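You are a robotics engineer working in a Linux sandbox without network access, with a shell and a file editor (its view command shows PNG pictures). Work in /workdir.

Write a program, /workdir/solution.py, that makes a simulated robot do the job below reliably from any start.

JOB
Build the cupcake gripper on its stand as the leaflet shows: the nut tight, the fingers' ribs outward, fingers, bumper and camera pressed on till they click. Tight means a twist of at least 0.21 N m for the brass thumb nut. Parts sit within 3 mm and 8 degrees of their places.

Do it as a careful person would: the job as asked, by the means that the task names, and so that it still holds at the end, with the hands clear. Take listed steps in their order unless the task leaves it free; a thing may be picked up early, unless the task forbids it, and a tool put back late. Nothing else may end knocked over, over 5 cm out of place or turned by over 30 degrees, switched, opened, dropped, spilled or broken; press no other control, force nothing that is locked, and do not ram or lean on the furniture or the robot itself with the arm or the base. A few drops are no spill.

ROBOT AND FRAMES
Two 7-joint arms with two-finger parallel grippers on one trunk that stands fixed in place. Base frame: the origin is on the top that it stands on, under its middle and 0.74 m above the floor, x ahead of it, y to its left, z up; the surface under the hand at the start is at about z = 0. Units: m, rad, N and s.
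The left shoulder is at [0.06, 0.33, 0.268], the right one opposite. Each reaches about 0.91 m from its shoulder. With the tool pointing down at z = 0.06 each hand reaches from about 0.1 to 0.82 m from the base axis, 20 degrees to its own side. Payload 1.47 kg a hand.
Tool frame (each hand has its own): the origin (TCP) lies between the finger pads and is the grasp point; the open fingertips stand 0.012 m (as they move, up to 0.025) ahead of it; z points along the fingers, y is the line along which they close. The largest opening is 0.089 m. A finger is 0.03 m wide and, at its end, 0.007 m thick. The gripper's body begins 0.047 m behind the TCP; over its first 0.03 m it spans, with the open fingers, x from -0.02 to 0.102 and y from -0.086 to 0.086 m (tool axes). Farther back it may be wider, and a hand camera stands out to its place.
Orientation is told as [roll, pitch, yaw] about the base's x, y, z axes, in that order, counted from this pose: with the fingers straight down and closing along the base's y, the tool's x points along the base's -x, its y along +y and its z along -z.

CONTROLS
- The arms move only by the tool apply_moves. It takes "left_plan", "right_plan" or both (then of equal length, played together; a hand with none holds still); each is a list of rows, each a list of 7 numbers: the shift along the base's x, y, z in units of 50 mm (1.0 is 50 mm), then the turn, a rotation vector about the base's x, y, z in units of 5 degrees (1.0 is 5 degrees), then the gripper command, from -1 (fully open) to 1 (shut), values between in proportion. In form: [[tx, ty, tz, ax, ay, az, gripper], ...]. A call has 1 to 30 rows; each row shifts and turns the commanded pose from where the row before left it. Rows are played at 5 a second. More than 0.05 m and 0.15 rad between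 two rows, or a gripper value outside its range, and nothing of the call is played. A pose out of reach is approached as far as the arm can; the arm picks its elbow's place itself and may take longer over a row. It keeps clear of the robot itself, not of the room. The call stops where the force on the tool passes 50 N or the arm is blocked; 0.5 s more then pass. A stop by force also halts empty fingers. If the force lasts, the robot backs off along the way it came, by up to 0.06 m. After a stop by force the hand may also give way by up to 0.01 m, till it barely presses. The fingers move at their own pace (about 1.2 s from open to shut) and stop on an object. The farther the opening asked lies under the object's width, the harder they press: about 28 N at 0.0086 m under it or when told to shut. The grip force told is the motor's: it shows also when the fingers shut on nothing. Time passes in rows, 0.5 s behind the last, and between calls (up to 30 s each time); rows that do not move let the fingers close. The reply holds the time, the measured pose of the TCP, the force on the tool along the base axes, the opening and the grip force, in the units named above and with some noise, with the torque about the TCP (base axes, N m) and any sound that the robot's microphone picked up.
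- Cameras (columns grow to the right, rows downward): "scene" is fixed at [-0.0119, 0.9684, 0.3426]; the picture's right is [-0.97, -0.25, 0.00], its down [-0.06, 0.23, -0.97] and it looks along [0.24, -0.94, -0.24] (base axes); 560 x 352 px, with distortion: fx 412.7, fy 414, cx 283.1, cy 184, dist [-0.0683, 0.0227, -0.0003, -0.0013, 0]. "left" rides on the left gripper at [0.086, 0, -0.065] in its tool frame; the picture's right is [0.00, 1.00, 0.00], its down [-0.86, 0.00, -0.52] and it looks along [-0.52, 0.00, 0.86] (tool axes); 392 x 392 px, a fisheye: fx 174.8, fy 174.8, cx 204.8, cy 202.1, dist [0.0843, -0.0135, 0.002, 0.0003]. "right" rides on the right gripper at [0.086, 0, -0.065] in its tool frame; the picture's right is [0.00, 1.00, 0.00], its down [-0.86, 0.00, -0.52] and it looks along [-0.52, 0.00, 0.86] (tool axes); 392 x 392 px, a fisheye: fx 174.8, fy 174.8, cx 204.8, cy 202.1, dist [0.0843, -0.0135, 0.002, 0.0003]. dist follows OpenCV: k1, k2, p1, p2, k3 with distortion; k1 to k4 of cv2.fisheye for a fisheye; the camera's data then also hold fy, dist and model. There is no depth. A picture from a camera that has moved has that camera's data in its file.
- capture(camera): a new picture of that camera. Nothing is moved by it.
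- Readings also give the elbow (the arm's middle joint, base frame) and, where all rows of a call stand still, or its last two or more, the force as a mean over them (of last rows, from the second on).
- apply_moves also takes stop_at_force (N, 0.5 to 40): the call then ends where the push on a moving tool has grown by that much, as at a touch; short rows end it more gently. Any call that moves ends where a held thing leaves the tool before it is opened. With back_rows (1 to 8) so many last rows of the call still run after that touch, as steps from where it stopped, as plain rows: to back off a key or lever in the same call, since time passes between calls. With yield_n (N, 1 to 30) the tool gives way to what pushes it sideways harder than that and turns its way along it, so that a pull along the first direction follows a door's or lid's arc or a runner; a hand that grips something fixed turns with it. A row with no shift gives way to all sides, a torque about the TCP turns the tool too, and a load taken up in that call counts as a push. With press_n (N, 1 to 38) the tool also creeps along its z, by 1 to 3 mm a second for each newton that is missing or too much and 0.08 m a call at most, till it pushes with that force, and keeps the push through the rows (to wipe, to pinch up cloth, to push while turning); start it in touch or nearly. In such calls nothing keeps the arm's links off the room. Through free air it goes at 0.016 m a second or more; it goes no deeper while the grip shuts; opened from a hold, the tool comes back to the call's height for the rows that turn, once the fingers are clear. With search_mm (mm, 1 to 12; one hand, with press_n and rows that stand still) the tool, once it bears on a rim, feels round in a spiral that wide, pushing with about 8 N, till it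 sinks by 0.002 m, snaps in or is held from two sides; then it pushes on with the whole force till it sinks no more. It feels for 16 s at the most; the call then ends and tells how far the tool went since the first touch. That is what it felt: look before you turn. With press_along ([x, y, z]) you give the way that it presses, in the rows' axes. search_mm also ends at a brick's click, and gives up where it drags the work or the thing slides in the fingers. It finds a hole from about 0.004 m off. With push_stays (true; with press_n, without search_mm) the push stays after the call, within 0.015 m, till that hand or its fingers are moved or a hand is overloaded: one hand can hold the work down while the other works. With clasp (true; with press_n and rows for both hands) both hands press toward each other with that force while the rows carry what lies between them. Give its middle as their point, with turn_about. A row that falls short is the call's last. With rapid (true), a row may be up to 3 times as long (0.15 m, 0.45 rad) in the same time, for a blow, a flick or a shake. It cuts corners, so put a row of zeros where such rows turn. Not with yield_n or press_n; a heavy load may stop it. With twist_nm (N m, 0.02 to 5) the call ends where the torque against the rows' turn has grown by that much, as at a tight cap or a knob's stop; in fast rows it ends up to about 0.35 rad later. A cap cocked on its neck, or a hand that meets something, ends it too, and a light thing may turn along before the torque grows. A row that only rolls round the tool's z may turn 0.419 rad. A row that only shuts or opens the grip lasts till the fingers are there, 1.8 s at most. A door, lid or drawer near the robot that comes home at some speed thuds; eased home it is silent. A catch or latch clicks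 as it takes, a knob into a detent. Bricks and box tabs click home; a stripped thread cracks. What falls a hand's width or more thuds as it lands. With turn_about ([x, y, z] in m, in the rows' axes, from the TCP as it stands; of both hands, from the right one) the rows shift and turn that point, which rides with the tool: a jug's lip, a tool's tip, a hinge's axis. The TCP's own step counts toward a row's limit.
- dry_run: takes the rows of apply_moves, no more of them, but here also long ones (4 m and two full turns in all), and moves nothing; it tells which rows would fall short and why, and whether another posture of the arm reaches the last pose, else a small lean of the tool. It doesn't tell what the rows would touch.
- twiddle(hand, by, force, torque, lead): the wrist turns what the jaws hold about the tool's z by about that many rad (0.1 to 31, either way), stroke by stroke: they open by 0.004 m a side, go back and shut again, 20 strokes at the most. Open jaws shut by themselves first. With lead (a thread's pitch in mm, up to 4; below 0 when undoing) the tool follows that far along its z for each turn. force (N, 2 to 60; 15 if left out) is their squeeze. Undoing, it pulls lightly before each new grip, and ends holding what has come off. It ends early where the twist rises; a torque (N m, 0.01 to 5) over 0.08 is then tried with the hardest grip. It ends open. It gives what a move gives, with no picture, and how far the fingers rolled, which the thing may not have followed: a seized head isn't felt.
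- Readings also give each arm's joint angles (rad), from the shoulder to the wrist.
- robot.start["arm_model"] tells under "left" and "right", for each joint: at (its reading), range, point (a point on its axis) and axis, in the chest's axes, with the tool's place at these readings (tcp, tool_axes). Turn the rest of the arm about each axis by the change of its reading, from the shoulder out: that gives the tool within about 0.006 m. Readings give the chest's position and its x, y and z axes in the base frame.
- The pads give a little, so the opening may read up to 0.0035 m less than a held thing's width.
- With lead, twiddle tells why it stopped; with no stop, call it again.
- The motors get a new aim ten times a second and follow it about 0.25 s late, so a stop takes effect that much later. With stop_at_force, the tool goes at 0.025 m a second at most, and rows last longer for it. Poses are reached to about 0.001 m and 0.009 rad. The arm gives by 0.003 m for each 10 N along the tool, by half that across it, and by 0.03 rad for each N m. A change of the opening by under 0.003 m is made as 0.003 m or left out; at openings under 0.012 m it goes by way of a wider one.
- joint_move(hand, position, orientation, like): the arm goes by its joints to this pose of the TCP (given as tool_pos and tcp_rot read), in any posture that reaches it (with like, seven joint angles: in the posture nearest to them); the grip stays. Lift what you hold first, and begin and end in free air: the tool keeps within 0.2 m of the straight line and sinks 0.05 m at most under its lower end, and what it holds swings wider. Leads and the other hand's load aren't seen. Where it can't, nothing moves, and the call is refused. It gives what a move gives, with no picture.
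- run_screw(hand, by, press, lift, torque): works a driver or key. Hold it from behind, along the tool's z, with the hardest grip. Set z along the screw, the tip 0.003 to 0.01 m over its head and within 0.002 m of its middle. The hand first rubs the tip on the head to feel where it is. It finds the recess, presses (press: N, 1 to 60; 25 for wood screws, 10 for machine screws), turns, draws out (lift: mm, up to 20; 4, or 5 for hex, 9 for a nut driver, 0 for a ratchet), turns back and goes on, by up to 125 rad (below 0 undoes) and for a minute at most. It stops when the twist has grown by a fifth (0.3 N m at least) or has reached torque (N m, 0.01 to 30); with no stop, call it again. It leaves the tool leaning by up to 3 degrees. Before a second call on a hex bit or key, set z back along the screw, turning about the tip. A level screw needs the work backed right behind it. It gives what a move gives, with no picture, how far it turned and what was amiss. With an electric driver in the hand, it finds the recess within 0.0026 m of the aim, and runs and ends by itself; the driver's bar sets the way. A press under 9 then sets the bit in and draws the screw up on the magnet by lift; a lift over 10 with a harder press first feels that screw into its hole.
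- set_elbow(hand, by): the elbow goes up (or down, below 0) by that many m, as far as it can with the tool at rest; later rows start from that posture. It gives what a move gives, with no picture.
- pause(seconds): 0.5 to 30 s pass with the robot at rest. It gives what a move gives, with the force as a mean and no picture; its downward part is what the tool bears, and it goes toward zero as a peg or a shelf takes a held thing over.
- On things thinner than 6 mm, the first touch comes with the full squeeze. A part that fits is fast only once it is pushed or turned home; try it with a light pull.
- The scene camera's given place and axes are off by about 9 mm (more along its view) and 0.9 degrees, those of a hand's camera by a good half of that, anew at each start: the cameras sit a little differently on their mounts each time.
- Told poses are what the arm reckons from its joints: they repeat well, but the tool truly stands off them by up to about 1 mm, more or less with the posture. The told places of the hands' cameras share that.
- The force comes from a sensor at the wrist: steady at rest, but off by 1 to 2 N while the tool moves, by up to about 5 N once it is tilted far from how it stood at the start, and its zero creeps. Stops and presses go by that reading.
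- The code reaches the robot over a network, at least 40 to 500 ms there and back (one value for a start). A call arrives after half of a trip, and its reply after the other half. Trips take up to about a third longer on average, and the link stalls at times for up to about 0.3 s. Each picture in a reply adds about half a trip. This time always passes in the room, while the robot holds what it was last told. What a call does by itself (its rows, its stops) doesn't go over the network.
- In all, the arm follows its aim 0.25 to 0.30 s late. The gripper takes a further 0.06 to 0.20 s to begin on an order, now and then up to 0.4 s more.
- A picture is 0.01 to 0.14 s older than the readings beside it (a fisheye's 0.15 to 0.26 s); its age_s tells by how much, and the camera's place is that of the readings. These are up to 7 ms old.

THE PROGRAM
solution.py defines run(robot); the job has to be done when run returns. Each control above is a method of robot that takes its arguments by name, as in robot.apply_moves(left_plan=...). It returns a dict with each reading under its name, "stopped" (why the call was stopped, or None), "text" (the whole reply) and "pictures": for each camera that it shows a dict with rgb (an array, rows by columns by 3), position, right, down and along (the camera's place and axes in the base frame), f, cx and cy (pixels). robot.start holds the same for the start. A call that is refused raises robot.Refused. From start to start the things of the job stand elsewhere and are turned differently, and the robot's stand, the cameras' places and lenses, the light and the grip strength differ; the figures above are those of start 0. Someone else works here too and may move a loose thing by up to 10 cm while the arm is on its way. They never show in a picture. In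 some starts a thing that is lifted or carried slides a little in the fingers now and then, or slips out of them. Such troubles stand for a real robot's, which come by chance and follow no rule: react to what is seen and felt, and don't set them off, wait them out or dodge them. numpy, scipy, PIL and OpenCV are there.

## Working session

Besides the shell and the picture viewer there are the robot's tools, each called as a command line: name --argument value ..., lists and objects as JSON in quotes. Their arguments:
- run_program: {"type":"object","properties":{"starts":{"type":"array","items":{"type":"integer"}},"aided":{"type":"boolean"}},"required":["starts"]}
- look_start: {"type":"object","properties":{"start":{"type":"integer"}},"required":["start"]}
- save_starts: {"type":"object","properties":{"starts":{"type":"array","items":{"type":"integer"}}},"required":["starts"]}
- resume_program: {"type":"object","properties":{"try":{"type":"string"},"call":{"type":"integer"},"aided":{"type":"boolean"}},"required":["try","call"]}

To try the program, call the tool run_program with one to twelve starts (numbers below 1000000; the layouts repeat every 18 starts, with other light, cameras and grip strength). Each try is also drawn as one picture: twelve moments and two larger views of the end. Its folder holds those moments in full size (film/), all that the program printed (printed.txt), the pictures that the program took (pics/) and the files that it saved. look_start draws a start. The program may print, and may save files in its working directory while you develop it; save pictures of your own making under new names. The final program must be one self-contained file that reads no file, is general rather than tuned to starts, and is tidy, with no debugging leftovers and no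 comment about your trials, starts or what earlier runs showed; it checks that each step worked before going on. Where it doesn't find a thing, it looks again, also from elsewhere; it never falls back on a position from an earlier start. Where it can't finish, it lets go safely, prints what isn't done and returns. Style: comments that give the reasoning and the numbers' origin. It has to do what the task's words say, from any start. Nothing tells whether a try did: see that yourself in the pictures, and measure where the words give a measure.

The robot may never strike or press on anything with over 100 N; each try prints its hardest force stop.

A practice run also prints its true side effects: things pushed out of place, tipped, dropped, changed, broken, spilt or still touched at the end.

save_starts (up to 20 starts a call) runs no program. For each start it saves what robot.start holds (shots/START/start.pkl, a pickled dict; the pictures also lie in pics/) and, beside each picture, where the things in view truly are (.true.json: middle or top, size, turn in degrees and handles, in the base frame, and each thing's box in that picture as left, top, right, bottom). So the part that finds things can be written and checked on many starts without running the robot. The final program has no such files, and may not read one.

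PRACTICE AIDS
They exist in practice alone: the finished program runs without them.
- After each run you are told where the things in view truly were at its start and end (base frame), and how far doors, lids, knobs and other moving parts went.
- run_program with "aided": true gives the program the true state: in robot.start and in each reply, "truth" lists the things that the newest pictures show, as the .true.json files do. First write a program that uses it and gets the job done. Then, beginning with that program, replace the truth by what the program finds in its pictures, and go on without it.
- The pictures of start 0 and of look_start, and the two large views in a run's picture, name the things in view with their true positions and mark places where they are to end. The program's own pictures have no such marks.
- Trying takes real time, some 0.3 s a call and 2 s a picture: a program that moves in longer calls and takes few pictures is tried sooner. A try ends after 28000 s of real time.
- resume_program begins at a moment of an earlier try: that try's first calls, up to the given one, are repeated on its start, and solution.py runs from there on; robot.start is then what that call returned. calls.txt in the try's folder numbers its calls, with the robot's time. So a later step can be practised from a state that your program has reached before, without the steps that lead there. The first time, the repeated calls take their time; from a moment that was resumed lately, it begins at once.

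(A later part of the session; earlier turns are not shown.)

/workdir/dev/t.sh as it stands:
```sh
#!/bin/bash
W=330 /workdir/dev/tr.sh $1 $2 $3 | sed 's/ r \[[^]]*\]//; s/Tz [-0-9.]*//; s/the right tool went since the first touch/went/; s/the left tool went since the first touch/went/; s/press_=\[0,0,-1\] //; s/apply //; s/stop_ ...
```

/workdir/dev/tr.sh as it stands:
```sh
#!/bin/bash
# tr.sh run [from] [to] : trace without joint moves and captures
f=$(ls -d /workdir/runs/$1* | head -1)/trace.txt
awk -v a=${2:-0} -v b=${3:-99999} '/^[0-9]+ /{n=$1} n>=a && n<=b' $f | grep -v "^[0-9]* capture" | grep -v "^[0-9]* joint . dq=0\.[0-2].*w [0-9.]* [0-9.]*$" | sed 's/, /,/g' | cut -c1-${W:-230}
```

```bash
cd /workdir; W=210 dev/t.sh 047_start104 405 480 | cut -c1-210 | head -75
```

```text
405 r s3 n=9 d=[0.3,0.1,-11.5] p [380.1,47.1,26.9] F [-0.2,1.1,0.0]  w 55.4 27.1 stopped in row 9: FORCE
406 r n=3 p [380.1,47.1,26.9] F [-0.1,1.1,-0.3]  w 71.6 0.0
407 r n=6 d=[0.0,0.0,75.0] p [380.0,46.5,101.9] F [-0.3,1.1,0.0]  w 71.6 0.1
    ~ disc@[379.5,39.3,4.5] y-30 r0 d0.18 by 1.3  truth[0.5,0.7,0.5] yaw129.0 tilt0
STATE 408 disc
CHOSE disc@[379.5,39.3,4.5] y-30 r0 d0.18 left pinch8 lean0 open76 cost0.4/0.2 final=True goal[339.3,-130.9,96.5] cpu101
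418 l n=3 p [379.0,39.2,86.1] F [0.3,0.0,0.2]  w 76.6 0.0
    ~ finger@[448.3,-105.4,11.2] y154 r2 d0.19 by 1.2  truth[0.7,-0.6,-0.2] yaw156.0 tilt92
    ~ disc@[379.4,39.6,4.5] y-30 r0 d0.17 by 0.4  truth[0.6,0.4,0.5] yaw129.0 tilt0
420 l s5 n=5 d=[0.5,0.2,-48.0] p [379.6,39.3,37.7] F [-0.1,-0.4,0.2]  w 76.6 0.0
421 l s5 n=5 d=[-0.1,0.1,-11.6] p [379.9,39.2,26.5] F [0.2,-0.1,0.4]  w 76.6 0.1
422 l s5 n=2 d=[-0.4,0.2,-0.4] p [379.8,39.2,26.6] F [0.2,-0.3,0.4]  w 76.6 0.0
423 l s5 n=2 d=[-0.3,0.2,-0.5] p [379.8,39.3,25.0] F [-0.1,-0.4,0.2]  w 76.6 0.2
424 l n=3 p [379.8,39.3,25.1] F [0.1,-0.1,0.7]  w 55.4 26.9
425 l n=6 d=[-0.3,0.1,61.0] p [378.7,39.8,86.5] F [0.2,-0.4,-0.4]  w 55.4 27.1
428 l s5 n=4 d=[0.5,0.2,-33.3] p [339.5,-130.8,154.7] F [0.5,0.0,-0.1]  w 55.1 25.8
    HELD disc@[339.4,-130.4,134.2] y15 r0 d0.00 tilt0  truth[-0.4,0.4,-0.2] yaw171.0 tilt0
430 l s4 n=15 d=[-0.1,-0.4,-34.2] p [339.9,-130.3,120.8] F [0.3,-0.4,-0.3]  w 55.1 25.4
431 l n=3 p [339.9,-130.3,120.9] F [0.1,-0.4,0.4]  w 72.3 0.1
432 l n=6 d=[0.0,0.0,65.5] p [340.3,-130.3,186.6] F [0.1,-0.2,0.3]  w 72.3 0.1
INSPECT True disc@[339.3,-130.9,91.5] y14 r0 d0.17 [0.99 0.83]  truth[0.7,0.9,0.5] yaw169.0 tilt0 hub hub@[339.3,-130.9,73.5] y-1 r0 d0.16  truth[0.7,0.9,0.5] yaw89.0 tilt0
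STATE 433 nut
    ~ nut@[378.3,-538.1,8.0] y0 r0 d0.19 by 1.0  truth[0.7,1.1,-0.0] yaw56.0 tilt0
CHOSE nut@[378.3,-538.1,8.0] y0 r0 d0.19 right pinch10 lean0 open49 cost0.5/0.1 final=True goal[339.3,-130.9,103.0] cpu105
444 r n=3 p [377.4,-537.5,88.3] F [-0.1,0.8,-0.2]  w 49.5 0.0
    ~ nut@[378.1,-538.3,8.0] y0 r0 d0.16 by 0.3  truth[0.9,1.3,-0.0] yaw56.0 tilt0
446 r s5 n=5 d=[0.6,-0.6,-47.6] p [378.4,-538.3,40.7] F [-0.3,0.8,-0.2]  w 49.5 0.0
447 r s5 n=6 d=[-0.4,0.2,-12.0] p [377.9,-537.6,28.9] F [-0.4,0.8,-0.3]  w 49.5 0.0
448 r n=3 p [378.1,-537.7,29.0] F [-0.3,1.1,-0.2]  w 29.7 27.9
449 r n=5 d=[-0.1,-0.4,59.7] p [377.8,-538.1,88.5] F [-0.5,1.2,-0.8]  w 0.0 7.6 stopped in row 5: the held thing left the tool
PRINT Trying again: the nut is no longer held as it was.
450 r s5 n=5 d=[0.0,0.0,60.0] p [378.2,-538.2,148.5] F [-0.4,1.0,-0.1]  w 0.0 21.6
451 r n=3 p [378.1,-538.2,148.2] F [-0.5,1.0,-0.6]  w 60.4 0.0
STATE 453 nut
    - lost nut@[749.6,-567.7,8.0] y0 r0 d0.40
    + new nut@[743.7,-463.7,8.0] y0 r0 d0.20  truth[-364.7,-123.3,-0.0] yaw-23.0 tilt180
CHOSE nut@[743.7,-463.7,8.0] y0 r0 d0.20 right pinch0 lean10 open49 cost2.8/0.3 final=False goal[380.0,40.0,0.0] cpu109
PRINT Trying again: the right arm stopped on its way: stopped: the force on the tool passed its limit at 50 N (the readings are from after the stop); the commanded pose is now the measured one.
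STATE 460 nut
CHOSE nut@[743.7,-463.7,8.0] y0 r0 d0.20 right pinch1 lean10 open49 cost1.9/0.2 final=False goal[380.0,40.0,0.0] cpu113
PRINT Trying again: the right arm stopped on its way: stopped: the force on the tool passed its limit at 56 N (the readings are from after the stop); the commanded pose is now the measured one.
STATE 461 nut
CHOSE nut@[743.7,-463.7,8.0] y0 r0 d0.20 right pinch2 lean10 open49 cost1.5/0.2 final=False goal[380.0,40.0,0.0] cpu117
PRINT Trying again: the right arm stopped on its way: stopped: the force on the tool passed its limit at 50 N (the readings are from after the stop); the commanded pose is now the measured one.
STATE 464 nut
CHOSE nut@[743.7,-463.7,8.0] y0 r0 d0.20 right pinch11 lean10 open49 cost3.2/0.1 final=False goal[380.0,40.0,0.0] cpu120
PRINT Trying again: the right arm stopped on its way: stopped: the force on the tool passed its limit at 50 N (the readings are from after the stop); the commanded pose is now the measured one.
STATE 469 nut
CHOSE nut@[743.7,-463.7,8.0] y0 r0 d0.20 right pinch0 lean20 open49 cost1.8/0.3 final=False goal[380.0,40.0,0.0] cpu125
473 r n=3 p [723.9,-463.2,88.3] F [0.0,0.8,0.0]  w 48.8 0.0 stops so far: 4,the hardest at 56 N
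    - lost nut@[743.7,-463.7,8.0] y0 r0 d0.27
PRINT Trying again: the nut is not where it was.
STATE 474 nut
478 r n=3 p [232.7,-319.6,330.1] F [0.1,0.4,-0.5]  w 60.1 0.1 stops so far: 4,the hardest at 56 N
    + new nut@[376.3,-580.2,8.0] y0 r0 d0.46  truth[2.7,-6.8,-0.0] yaw-23.0 tilt180
```

```bash
cd /workdir; ls; ls bak | tail -20; wc -l src/*.py solution.py; cmp solution.py bak/solution_037.py && echo same037; diff -r bak/src_037 src | wc -l
```

```text
bak
dev
pics
runs
shots
solution.py
src
start0
tmp
solution_037.py
solution_037_check.py
src_023
src_024
src_026
src_032
src_033b
src_036
src_037
src_040
src_043
src_047
    14 src/00_head.py
   152 src/10_geometry.py
    78 src/20_shapes.py
   110 src/25_kinds.py
   170 src/30_view.py
   122 src/35_fit.py
   166 src/40_finders.py
   255 src/45_scene.py
   286 src/50_arm.py
   296 src/60_plan.py
   107 src/70_body.py
   617 src/80_job.py
  2234 solution.py
  4607 total
same037
393
```

```bash
cd /workdir; cat src/80_job.py
```

```text
# --------------------------------------------------------------------------
# The job
# --------------------------------------------------------------------------

TOUCH = 5           # N; the wrist's reading wanders by 1 to 2 N while the tool moves
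TIGHT = 0.30        # N m; 0.21 is asked, and the wrist's reading has some hundredths of noise
NUT_SEAT = 96 * MM  # the disc's top
PITCH = 1.25        # mm, of the M8 stud


class Job:
    def __init__(self, robot):
        self.robot, self.body, self.scene = robot, Body(robot), Scene()
        self.held = None        # (hand, part, pinch, grip)
        self.failed = []        # (hand, tool pose) that turned out not to work
        self.viewed = []        # (hand, tool pose) of the looks of one search
        # An idle arm waits high up, turned so far to its own side that its shoulder's housing is out of the way.
        self.rest = {hand: np.array([arm.azimuth(arm.shoulder + turn(side * 135 * DEG * EZ) @ EX), *IDLE_POSTURE, 0.0])
                     for (hand, arm), side in zip(self.body.arms.items(), (1, -1))}
        self.parked = {hand: self.body.balls(other, self.rest[other]) for hand, other in zip(HANDS, HANDS[::-1])}
        self.searches = 0       # for the part that is now wanted
        self.dropped = set()    # the names of the kinds of which a part has fallen
        self.active = None      # the hand that is at work
        self.last_visit = None  # by which the latest part was put on
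        self.tight = False

    # ---- getting about

    def room(self, hand):
        body, other = self.body, HANDS[1 - HANDS.index(hand)]
        load = None
        if self.held and self.held[0] == hand:
            load = carried(inverse(self.held[3]), self.held[1].kind.skin)
        return Room(body.arms[hand], self.scene.things(), body.width(hand), load, body.balls(other, body.joints(other)))

    def travel(self, hand, posture):
        if abs(self.body.joints(hand) - posture).max() < 0.01:
            return
        room, way = self.room(hand), [self.body.joints(hand)]
        onward = room.route(way[-1], posture)
        if onward is None:
            way = room.way_out(way[-1])
            onward = room.route(way[-1], posture)
        if onward is None:
            raise Retry(f'the {hand} arm has no free way')
        for stop in [*way[1:], *onward[1:]]:
            stopped = self.body.swing(hand, stop)
            if stopped:
                raise Retry(f'the {hand} arm stopped on its way: {stopped}')

    def park(self, hand):
        if abs(self.body.joints(hand) - self.rest[hand])[:6].max() > 0.1:
            self.travel(hand, np.r_[self.rest[hand][:6], np.clip(self.body.joints(hand)[6], -2.5, 2.5)])

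    def bring(self, hand, posture):
        """One arm works at a time; the other makes way first."""
        self.park(HANDS[1 - HANDS.index(hand)])
        self.active = hand
        try:
            self.travel(hand, posture)
        except Retry:
            self.failed.append((hand, self.body.arms[hand].chain(posture)[0][0]))
            raise

    # ---- looking

    def view(self, hand):
        view = self.body.view(hand)
        if self.held:
            view.own.append(Thing(self.held[1].shape, self.body.tool(self.held[0]) @ inverse(self.held[3])))
        return view

    def look(self, hand):
        view = self.view(hand)
        self.scene.find_board(view)
        self.scene.update(view, self.held and self.held[1].kind)
        return view

    def lookout(self, hand, target, distance, yaw, lean=0.0, toward=None):
        """A posture in which a hand's camera has a free sight of a target, and its cost; or None.
        The fingers lean toward a given direction, or else away from the shoulder."""
        arm = self.body.arms[hand]
        toward = target - arm.shoulder if toward is None else toward
        rot = turn(lean * unit(np.cross(toward, EZ))) @ turn(yaw * EZ) @ FINGERS_DOWN
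        # The fingers begin 38 degrees to one side of the tool's axis, the lens ends 30 to the other.
        eye = target + distance * rot @ unit((0.15, 0, -1))
        tool = frame(rot, eye - rot @ CAMERA_AT)
        room = Room(arm, self.scene.things(), OPEN, None, self.parked[hand])
        line = np.linspace(target + 0.06 * unit(eye - target), eye, 25)
        tall = [t for t in room.things if t is not self.scene.stand and t.shape.radius > 0.12]
        if has_failed(self.failed + self.viewed, hand, tool) or room.hand_gaps(tool[None])[0] < 0.03 \
                or gaps(line[None], 0, tall, table=False)[0] < 0.015:
            return None
        q = arm.postures(tool)[:6]
        q = q[room.body_gaps(q) > 0.02] if len(q) else q
        if not len(q):
            return None
        way = np.linalg.norm((q[0] - self.body.joints(hand)) * (1, 1, 1, 1, 0.5, 0.5, 0.2))
        return q[0], arm.strain(q[0]) + 0.5 * way + (hand != self.active)

    def look_at(self, target, distance, leans=(0, 25, -25, 45), toward=None):
        """Looks at a place from the handiest side that it hasn't lately been looked at from."""
        for lean in np.array(leans) * DEG:
            options = [(*found, hand) for hand in HANDS for yaw in np.arange(0, 360, 45) * DEG
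                       for found in [self.lookout(hand, target, distance, yaw, lean, toward)] if found]
            for posture, _, hand in sorted(options, key=lambda option: option[1])[:3]:
                try:
                    self.bring(hand, posture)
                except Retry:
                    continue
                self.body.set_jaws(hand, max(self.body.asked[hand], 0.06))
                self.viewed.append((hand, self.body.tool(hand)))
                return self.look(hand)
        return None

    def find_stand(self):
        """Finds the stand and the leaflet, and calibrates both hand cameras on the stand's plate."""
        body, scene = self.body, self.scene
        views = [body.view(hand, self.robot.start['pictures'][hand]) for hand in HANDS]
        for centre in self.plate_places(views):
            scene.stand = Thing(Shape(rod(110, (0, 125), 'metal')), flat(*centre[:2], 0))
            scene.leaflet = find_leaflet(views, scene.stand)
            results = []
            for hand in HANDS:
                results.append(self.calibrate_hand(hand, centre, views))
                if results[-1] is None:
                    break
            else:
                break
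        else:
            raise GiveUp('the stand was not found')
        places = [plate[:3, 3] for _, plate, _ in results]
        for hand, (correction, _, _), place in zip(HANDS, results, places):
            body.correction[hand], body.bias[hand] = correction, place - np.mean(places, axis=0)
        views = [body.corrected(view) for view in views]
        scene.stand = Thing(STAND, shifted(bracket_side(*results[0][1:]), -body.bias[HANDS[0]]))
        scene.leaflet = find_leaflet(views, scene.stand) or scene.leaflet
        for view in views:
            scene.find_board(view)
        for view in sorted(views, key=lambda v: v.eye[2]):
            scene.update(view)

    def plate_places(self, views):
        """Likely places of the plate, the best first; when they run out, the table is viewed anew from high up."""
        tried = []
        for target in (None, (0.35, 0), (0.35, 0.3), (0.35, -0.3), (0.6, 0)):
            if target is not None:
                self.scene.stand = None
                options = [(found[0], hand) for hand in HANDS for yaw in np.arange(0, 360, 90) * DEG
                           for found in [self.lookout(hand, np.array([*target, 0]), 0.48, yaw)] if found]
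                for posture, hand in options[:1]:
                    self.bring(hand, posture)
                    views.append(self.view(hand))
            for _, place in sorted((g for view in views for g in plate_guesses(view)), key=lambda g: -g[0]):
                if all(np.linalg.norm(place - other) > 0.06 for other in tried):
                    tried.append(place)
                    yield place

    def calibrate_hand(self, hand, centre, views):
        """Views the plate from all round till the camera's error is known."""
        own = []
        for offset, distance in ((0, 0.24), (30, 0.27), (15, 0.31)):
            # The plate lies to the picture's left and right in turn: in views that only
            # circle it, a roll of the camera looks just like a turn of the plate.
            aims = [(centre + (-1) ** n * 0.055 * turn(yaw * EZ) @ EY, yaw)
                    for n, yaw in enumerate(np.arange(offset, 360, 60) * DEG)]
            found = [self.lookout(hand, aim, distance, yaw) or self.lookout(hand, aim, distance, yaw, 20 * DEG)
                     for aim, yaw in aims]
            postures = sorted((f[0] for f in found if f), key=lambda q: q[6])
            for posture in postures[::1 if self.body.joints(hand)[6] < 0 else -1]:
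                try:
                    self.bring(hand, posture)
                except Retry:
                    continue
                own.append(self.view(hand))
                views.append(own[-1])
                self.scene.leaflet = self.scene.leaflet or find_leaflet(views, self.scene.stand)
            result = calibrate(own, centre)
            if result or not any(hole_grid(hole_spots(view, centre)) for view in own):
                return result
        return None

    def search(self, enough, near, distance):
        """Looks over the parts of the table that haven't been seen, near a place first, till `enough` holds."""
        scene = self.scene
        from_shoulder = np.min([np.linalg.norm((CELLS - arm.shoulder)[..., :2], axis=-1) for arm in self.body.arms.values()], axis=0)
        worth = np.exp(-np.linalg.norm((CELLS - near)[..., :2], axis=-1) / 0.3) * (from_shoulder < 0.9) * scene.in_range(CELLS)
        for _ in range(25):
            # Parts lie on the table, so only cells within 0.2 m of some that are known to be of it count.
            wanted = ~scene.seen & (scene.clearance() > 0.015) & ndimage.binary_dilation(scene.bare, iterations=10)
            if enough() or not (wanted * worth).any():
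                break
            target = CELLS[np.unravel_index((wanted * blurred(wanted * worth, 4)).argmax(), wanted.shape)]
            self.look_at(target, distance)
            scene.seen |= np.linalg.norm(CELLS - target, axis=-1) < 0.07

    def search_tops(self, enough):
        """Looks on the board, and on the plate from all round, to see in under the hub."""
        for top, size in self.scene.tops()[::-1]:
            around = (0.11, 45) if size[2] == PLATE_TOP else (0.06, 180)
            for angle in np.arange(0, 360, around[1]) * DEG:
                view = not enough() and self.look_at(carried(top, around[0] * turn(angle * EZ) @ EX)[0], 0.22)
                if view:
                    self.scene.discover_raised(view, top, size)

    def search_everywhere(self, enough, near):
        """Searches the table from high up, then the tops, then the table from lower down. So that
        a false find can't always come first, each further search for a part begins one stage later."""
        scene = self.scene
        for stage in np.roll(['high', 'tops', 'low'], -self.searches):
            scene.seen[:] = False
            if stage == 'tops':
                self.search_tops(enough)
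            elif stage == 'high':
                self.search(enough, near, 0.4)
            else:       # what is sought may have been taken for something else from afar
                scene.parts = [p for p in scene.parts if p.fitted or p.seen_from < CLOSE]
                self.search(enough, near, 0.28)
            if enough():
                break
        self.searches += 1
        return enough()

    # ---- taking and leaving

    def seats(self, step):
        """The frames in which the step's part may end."""
        name, stand = step.kind.name, self.scene.stand.pose
        hub = next((p.pose for p in self.scene.of_kind(KINDS['hub'], fitted=True)), stand @ flat(0, 0, 45 * DEG))
        quarters = [flat(*hub[:2, 3], yaw_of(hub) + k * 90 * DEG, step.seat) for k in range(4)]
        if name == 'hub':
            return quarters
        if name in ('mount', 'finger'):     # their x axes point outward: tongues in, ribs out
            taken = [p.pose[:3, 3] for p in self.scene.of_kind(step.kind, fitted=True)]
            slots = [q @ flat(SLOT_RADIUS, 0, 0) for q in quarters]
            return [s for s in slots if all(np.linalg.norm(s[:3, 3] - t) > 0.02 for t in taken)]
        return [stand @ flat(PEG_RADIUS * (name == 'camera'), 0, k * 30 * DEG, step.seat) for k in range(12)]

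    def planner(self, part):
        return Planner(self.body.arms, self.parked, self.scene.things(part), self.scene.stand,
                       self.scene.free_spots(part), self.failed)

    def examine(self, part):
        """Looks at a part from close by. Two kinds get a further look if they may have tumbled: the bumper
        from straight above, where its hole shows if it is upside down, and a mount from its side, since
        from within its plane of symmetry it has the same outline upright, tipped or upside down."""
        for distance in (0.2, 0.24):
            if part in self.scene.parts and part.seen_from > CLOSE:
                self.look_at(part.middle, distance)
        name, side = part.kind.name, part.pose[:3, 1]
        leans = {'bumper': [0], 'mount': [45, -45, 30, -30]}.get(name)
        if leans and abs(side[2]) < 0.5 and part in self.scene.parts and (part.handled or name in self.dropped):
            pose, part.seen_from = part.pose, max(part.seen_from, CLOSE)        # so that this look counts
            self.look_at(part.middle, 0.2, leans, side)
            if part.apart(pose) < 0.01:     # it lies as it seemed, and its turn is better seen from above
                part.pose = pose

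    def choose(self, step):
        """The next part of a step, seen from close by, and its next move."""
        scene = self.scene
        self.viewed.clear()
        for part in scene.parts:
            part.passed_over = False

        def loose(passed_over=False):
            return [p for p in scene.of_kind(step.kind, fitted=False) if p.passed_over == passed_over]
        while loose() or self.search_everywhere(loose, scene.stand.middle):
            part = min(loose(), key=lambda p: np.linalg.norm(p.middle - scene.stand.pose[:3, 3]) - p.handled)
            for _ in range(3):      # where no move is found, something may have been seen wrongly
                self.examine(part)
                move = part in scene.parts and self.planner(part).next_move(part, step, self.seats(step))
                if move:
                    return part, move
                part.seen_from = 1
                scene.forget_doubtful(part)
            part.passed_over = True
            for part in [] if loose() else loose(passed_over=True):     # it may have bounced to the end of the reach
                move = self.planner(part).rough_move(part, step, self.seats(step))
< truncated lines 281-315 >
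...sit.opening)
            body.move(hand, *way_in[-2::-1])
            self.look(hand)
            raise
        self.scene.parts.remove(part)
        part.handled, part.sights = True, []
        self.held = hand, part, move.pinch, move.grip @ frame(pos=offset)
        for pose in way_out[1:]:
            body.move(hand, pose)
            self.check_held()

    def approach(self, hand, way):
        """Goes along a way, ready to stop at a touch; the last 12 mm from a settled pose, and slowly."""
        body, end = self.body, way[-1]
        short = shifted(end, 0.012 * unit(way[-2][:3, 3] - end[:3, 3]))
        stopped = any(body.move(hand, pose, stop_at_force=TOUCH) for pose in way[1:-1]) \
            or body.settle(hand, short, stop_at_force=TOUCH) or body.settle(hand, end, step=3 * MM, stop_at_force=TOUCH)
        if body.off(hand, end) > 2.5 * MM:
            self.failed.append((hand, end))
            raise Retry('the hand touched something on its way in' if stopped else 'the arm fell short')

    def holds(self, hand, pinch):
        """The pads give, so the opening reads up to 5 mm less than the part's width."""
        return not self.is_empty(hand) and pinch.reads - 6 * MM < self.body.width(hand) < pinch.width + 3 * MM

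    def is_empty(self, hand):
        """The gentlest grip, along a finger, reads 6 N; jaws that shut on nothing show force too."""
        return self.body.width(hand) < 4 * MM or self.body.squeeze(hand) < 3

    def check_held(self):
        hand, part, pinch, _ = self.held
        if not self.holds(hand, pinch):
            raise Retry(f'the {part.kind.name} is no longer held as it was')

    def check_slide(self):
        """A part may sit so far along the pads that the hand couldn't feel its way to the hole.
        The hand's camera shows that, but for a part as black as the jaws. So that a misleading
        picture can't go on for ever, each alarm has to be clearer than the last."""
        hand, part, pinch, grip = self.held
        tool = self.body.tool(hand)
        pose = tool @ inverse(grip)
        sight = Sight(self.body.view(hand), Thing(part.shape, pose).middle, part.shape.radius + 0.025,
                      part.kind.paints, self.scene.things(), level=1)
        if 'black' in part.kind.paints or sight.agreement(part.shape, pose)[1] < 0.15:
            return
        seen = refine([sight], part.shape, pose, np.r_[tool[:3, 0], 0, 0, 0][None])[0]
        slide = np.linalg.norm(seen[:3, 3] - pose[:3, 3])
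        if slide > (7 + 4 * part.slides) * MM and sight.agreement(part.shape, seen)[0] > 0.85:
            part.slides += 1
            self.held = hand, part, pinch, inverse(seen) @ tool
            raise Retry(f'the {part.kind.name} has slid by {slide / MM:.0f} mm in the jaws')

    def let_go(self, visit, pose):
        """Opens the jaws on a part that now has that pose, and backs off."""
        hand, part, _, _ = self.held
        self.body.set_jaws(hand, visit.opening)
        self.held, part.pose = None, pose
        self.scene.parts.append(part)
        self.body.move(hand, shifted(self.body.tool(hand), visit.way_out[-1][:3, 3] - visit.tool[:3, 3]))

    def set_down(self, visit, goal):
        """Puts the held part on the table, if a look shows the place still free."""
        body, (hand, part, _, grip) = self.body, self.held
        tool = goal @ grip
        self.bring(hand, visit.first)
        self.look(hand)
        room = self.room(hand)
        if self.is_empty(hand):
            raise Retry(f'the {part.kind.name} has slipped out')
        if gaps(carried(through(visit.way_in), room.points), room.radii, room.things, table=False).min() < 0:
            raise Retry(f'the place for the {part.kind.name} is taken')
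        if not body.move(hand, shifted(tool, 8 * MM * EZ), stop_at_force=TOUCH):
            body.move(hand, shifted(tool, -3 * MM * EZ), step=1.5 * MM, stop_at_force=3)
        self.let_go(visit, shifted(goal, (body.tool(hand) - tool)[:3, 3] * (1, 1, 0)))
        part.seen_from = 0.2
        self.look(hand)

    # ---- fitting

    def put_on(self, step, move):
        """Brings the held part into its place, and sees that it stays there."""
        body, (hand, part, _, grip) = self.body, self.held
        tool, seat = move.goal @ grip, shifted(move.goal, (step.seat - step.depth) * EZ)
        self.bring(hand, move.leave.first)
        try:
            self.check_held()
            body.settle(hand, shifted(tool, (step.rim - step.depth + 8 * MM) * EZ), stop_at_force=TOUCH)
            self.check_slide()
            self.push_home(step, tool)
            if part.kind.name == 'mount':
                self.centre_hub(hand)
            self.let_go(move.leave, seat)
        except Retry:
            body.move(hand, shifted(body.tool(hand), (move.leave.way_in[0] - body.tool(hand))[2, 3] * EZ))
            if step.clicks or not self.is_empty(hand):
                raise
            # A loose fit that leaves the jaws right over its place may well have slid into it.
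            body.set_jaws(hand, move.leave.opening)
            if not self.scene.shows_seated(part.kind, seat, body.view(hand)):
                raise
            self.held, part.pose = None, seat
            self.scene.parts.append(part)
        part.fitted, self.last_visit = True, move.leave
        self.inspect(part, self.look(hand))

    def push_home(self, step, tool):
        """Lowers the held part till it bears. A light push gets it past a chamfer; if that won't
        do, the hand feels round for the hole. A part that clicks is then pushed ever harder."""
        body, hand = self.body, self.held[0]
        feels = [dict(press_n=8), dict(press_n=step.press, search_mm=3), dict(press_n=step.press, search_mm=5)]
        pushes = [dict(press_n=step.press + more) for more in (0, 5, 10)] if step.clicks else []
        body.clicked = False
        body.move(hand, shifted(tool, -MM * EZ), step=2.5 * MM, stop_at_force=4)
        while True:
            if step.clicks and body.clicked:
                return
            down = self.height_left(tool) < 5 * MM      # every rim is 8 mm or more above the depth
            if down and not step.clicks:
                return
            left = pushes if down else feels or pushes
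            if not left:
                break
            body.play(hand, np.zeros((6, 6)), press_along=[0, 0, -1], **left.pop(0))
        if step.clicks:     # no click was heard; if it holds against a light pull, it is home all the same
            home = down and body.move(hand, shifted(body.tool(hand), 4 * MM * EZ), step=MM, stop_at_force=TOUCH)
        else:               # these rims are 13 mm up or more: below that, the part just hangs low in the jaws
            home = self.height_left(tool) < 10 * MM
        if not home:
            raise Retry(f'the {step.kind.name} did not go home')

    def height_left(self, tool):
        """How far the hand still is above the pose that puts its part home."""
        self.check_held()
        off = (self.body.tool(self.held[0]) - tool)[:3, 3]
        if np.linalg.norm(off[:2]) > 8 * MM or off[2] < -6 * MM:
            raise Retry(f'the {self.held[1].kind.name} slid off its place')
        return off[2]

    def centre_hub(self, hand):
        """Feeling for a slot may drag the hub to the end of its play, which is 2.5 mm at the
        mounts. The hand leads it back to the middle by the mount that it still holds."""
        axis, tool = self.scene.stand.pose, self.body.tool(hand)
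        x, y, _ = (inverse(axis) @ tool)[:3, 3]
        play, askew = wrap(np.array([np.arctan2(y, x), yaw_of(inverse(axis) @ tool)]) - 45 * DEG, 90 * DEG)
        if abs(play) > 1.2 * DEG:
            place = (axis @ flat(0, 0, -play) @ inverse(axis) @ tool)[:3, 3]
            self.body.move(hand, frame(turn(-askew * EZ) @ tool[:3, :3], place), step=MM, stop_at_force=TOUCH)

    def inspect(self, part, view):
        """Checks by eye that a fitted part is in its place; if in doubt, from two more sides."""
        for others_left in (2, 1, 0):
            if view is None or self.scene.shows_fitted(part, view):
                return
            view = self.look_at(part.middle, 0.2) if others_left else None
        self.scene.parts.remove(part)
        self.find_lost(part.kind, part.middle)
        raise Retry(f'the {part.kind.name} did not stay in its place')

    def tighten(self):
        """Runs the nut down with the hand that put it on, and then tries its twist."""
        body, visit, hand = self.body, self.last_visit, self.last_visit.hand
        nut = self.scene.of_kind(KINDS['nut'], fitted=True)[0]
        if body.off(hand, visit.way_out[-1]) > 0.02:
            self.bring(hand, visit.last)
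        for _ in range(4):
            # The fingertips end 4 mm above the nut's underside, clear of the disc.
            grip = frame(turn(yaw_of(frame(body.tool(hand)[:3, :3] @ FINGERS_DOWN)) * EZ) @ FINGERS_DOWN,
                         nut.pose[:3, 3] + (4 * MM + tip_ahead(0.029)) * EZ)
            body.set_jaws(hand, 0.044)
            self.approach(hand, [shifted(grip, 0.05 * EZ), grip])
            for _ in range(4):      # the nut is put on 7 mm above its seat: six turns
                if body.call('twiddle', hand=hand, by=12, force=15, torque=TIGHT, lead=PITCH):
                    break
                nut.pose[2, 3] = max(NUT_SEAT, nut.pose[2, 3] - 12 / (2 * np.pi) * PITCH * MM)
            # On a corner of the nut the pads roll off; the next round then takes it by its flats.
            body.set_jaws(hand, 0)
            resists = body.play(hand, [np.r_[0, 0, 0, -1.5 * DEG * EZ]] * 10, twist_nm=TIGHT - 0.04)
            body.set_jaws(hand, 0.044)
            body.move(hand, shifted(body.tool(hand), 0.07 * EZ))
            if resists and nut.pose[2, 3] < NUT_SEAT + 3 * MM:        # else it has jammed on its way
                self.inspect(nut, self.look(hand))
                self.tight = True
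                return
        raise GiveUp('the nut did not get tight')

    # ---- mishaps

    def find_lost(self, kind, place):
        """Looks for a part that fell, till it is found: it would be in the way otherwise."""
        self.dropped.add(kind.name)
        self.viewed.clear()
        self.look_at(place * (1, 1, 0), 0.3)
        if self.scene.missing():
            self.searches = 0
            self.search_everywhere(lambda: not self.scene.missing(), place)

    def recover(self):
        """After a mishap: puts down what is still held, or finds what has slipped out."""
        if not self.held:
            return
        body, (hand, part, pinch, grip) = self.body, self.held
        kind, planner = part.kind, self.planner(part)
        rest = kind.rest_of(body.tool(hand) @ inverse(grip))
        # One that is held askew is set down turned, so that it topples into a steadier rest.
        turned = [r for r in np.argsort(moves_to_upright(kind))
                  if part.askew and r != rest and turning_angle(pinch, kind.rests[rest], kind.rests[r]) is not None]
        places = (way for r in [*turned, rest] for way in planner.places(hand, kind, pinch, grip, r, body.joints(hand)))
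        for _ in range(12):
            if self.is_empty(hand):
                place, self.held = body.tool(hand)[:3, 3], None
                body.move(hand, shifted(body.tool(hand), 0.06 * EZ), stop_at_force=TOUCH)
                body.set_jaws(hand, 0.06)
                return self.find_lost(kind, place)
            try:
                return self.set_down(*next(places))
            except Retry:
                continue
            except StopIteration:
                break
        self.lower_load()
        self.find_lost(kind, body.tool(hand)[:3, 3])

    def lower_load(self):
        """Lowers the held part where it is till it bears, and lets go."""
        body, hand = self.body, self.held[0]
        start, self.held = body.tool(hand), None
        body.move(hand, shifted(start, -start[2, 3] * EZ), stop_at_force=3)
        body.set_jaws(hand, min(OPEN, body.width(hand) + 0.02))
        body.move(hand, start)

    def fit(self, step):
        """Gets one part of a step into its place."""
        troubles = self.searches = 0
        for _ in range(40):
            move = None
            try:
                part, move = self.choose(step)
                self.take(part, move)
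                if move.final:
                    return self.put_on(step, move)
                self.set_down(move.leave, move.goal)
            except Retry as trouble:
                print(f'Trying again: {trouble}.')
                troubles += 1
                if move and troubles > 2:       # by now the grip itself may be what brings it about
                    self.failed.append((move.take.hand, move.take.tool))
                self.recover()
        raise GiveUp(f'the {step.kind.name} would not go into its place')

    def survey(self):
        self.find_stand()
        self.search(lambda: not self.scene.missing(), self.scene.stand.middle, 0.4)

    def assemble(self):
        """Takes the leaflet's steps in their order, as far as they aren't done."""
        for step in STEPS:
            while not self.scene.all_fitted(step.kind):
                self.fit(step)
            if step.kind.name == 'nut' and not self.tight:
                self.tighten()

    def look_over(self):
        """A last look at the parts that stand out, in case later work has knocked one off."""
        self.viewed.clear()
        parts = [part for name in ('bumper', 'finger') for part in self.scene.of_kind(KINDS[name], fitted=True)]
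        view = self.look_at(parts[0].middle, 0.22)
        for part in parts:
            self.inspect(part, view)

    def build(self):
        self.survey()
        for _ in range(4):
            try:
                self.assemble()
                return self.look_over()
            except Retry as trouble:
                print(f'Trying again: {trouble}.')
        raise GiveUp('the gripper would not stay together')

    def clear_hands(self):
        """Lets go of whatever is still held, and takes both arms away."""
        if self.held:
            self.lower_load()
        for hand in HANDS:
            try:
                self.park(hand)
            except Retry as trouble:
                print(f'The hand stays where it is: {trouble}.')

    def left_to_do(self):
        counts = {step.kind.name: step.kind.count - len(self.scene.of_kind(step.kind, fitted=True)) for step in STEPS}
        return [f'fit {count} x {name}' for name, count in counts.items() if count] + ['tighten the nut'] * (not self.tight)


def run(robot):
    job = Job(robot)
    try:
        job.build()
        print('The gripper is built.')
    except (GiveUp, Retry, robot.Refused) as trouble:
        print(f'Not finished, since {trouble}. Left to do: {", ".join(job.left_to_do()) or "check the whole"}.')
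    finally:
        job.clear_hands()
```

```bash
cd /workdir; sed -n 255,320p src/80_job.py
```

```text
            pose, part.seen_from = part.pose, max(part.seen_from, CLOSE)        # so that this look counts
            self.look_at(part.middle, 0.2, leans, side)
            if part.apart(pose) < 0.01:     # it lies as it seemed, and its turn is better seen from above
                part.pose = pose

    def choose(self, step):
        """The next part of a step, seen from close by, and its next move."""
        scene = self.scene
        self.viewed.clear()
        for part in scene.parts:
            part.passed_over = False

        def loose(passed_over=False):
            return [p for p in scene.of_kind(step.kind, fitted=False) if p.passed_over == passed_over]
        while loose() or self.search_everywhere(loose, scene.stand.middle):
            part = min(loose(), key=lambda p: np.linalg.norm(p.middle - scene.stand.pose[:3, 3]) - p.handled)
            for _ in range(3):      # where no move is found, something may have been seen wrongly
                self.examine(part)
                move = part in scene.parts and self.planner(part).next_move(part, step, self.seats(step))
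                if move:
                    return part, move
                part.seen_from = 1
                scene.forget_doubtful(part)
            part.passed_over = True
            for part in [] if loose() else loose(passed_over=True):     # it may have bounced to the end of the reach
                move = self.planner(part).rough_move(part, step, self.seats(step))
                if move:
                    return part, move
        if loose(passed_over=True) and self.failed:
            self.failed.clear()
            raise Retry(f'no untried grip is left for the {step.kind.name}')
        raise GiveUp(f'no {step.kind.name} was found' + (' that a hand can take' if loose(passed_over=True) else ''))

    def take(self, part, move):
        body, visit, hand = self.body, move.take, move.take.hand
        planned = part.pose
        self.bring(hand, visit.first)
        body.set_jaws(hand, visit.opening)
        part.seen_from = max(part.seen_from, CLOSE)     # the look just before the grip always counts
        self.look(hand)
        if part not in self.scene.parts or part.apart(planned) > 4 * MM:
            raise Retry(f'the {part.kind.name} is not where it was')
        way_in, way_out = ([part.pose @ inverse(planned) @ pose for pose in way] for way in (visit.way_in, visit.way_out))
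        if self.room(hand).hand_gaps(through(way_in, 5 * MM)).min() < 0.3 * MM:
            raise Retry(f'there is less room at the {part.kind.name} than it seemed')
        try:
            self.approach(hand, way_in)
            # The jaws centre the part between them; along the pads it stays where it is.
            offset = (inverse(part.pose @ move.grip) @ body.tool(hand))[:3, 3] * (1, 0, 1)
            body.set_jaws(hand, move.pinch.shut)
            # A dropped part may stand on three corners; the jaws then hold it by two edges.
            part.askew = part.handled and 3 * MM <= body.width(hand) - move.pinch.width < 10 * MM
            if not (part.askew or self.holds(hand, move.pinch)):
                self.failed.append((hand, visit.tool))
                raise Retry(f'the jaws shut to {body.width(hand) / MM:.1f} mm on the {part.kind.name}')
        except Retry:
            part.seen_from, part.handled, part.sights = 1, True, []
            part.misses += 1
            if body.width(hand) < 4 * MM or part.misses > 2:        # it may not be there at all: it has to be found anew
                self.scene.parts.remove(part)
            body.set_jaws(hand, visit.opening)
            body.move(hand, *way_in[-2::-1])
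            self.look(hand)
            raise
        self.scene.parts.remove(part)
        part.handled, part.sights = True, []
```

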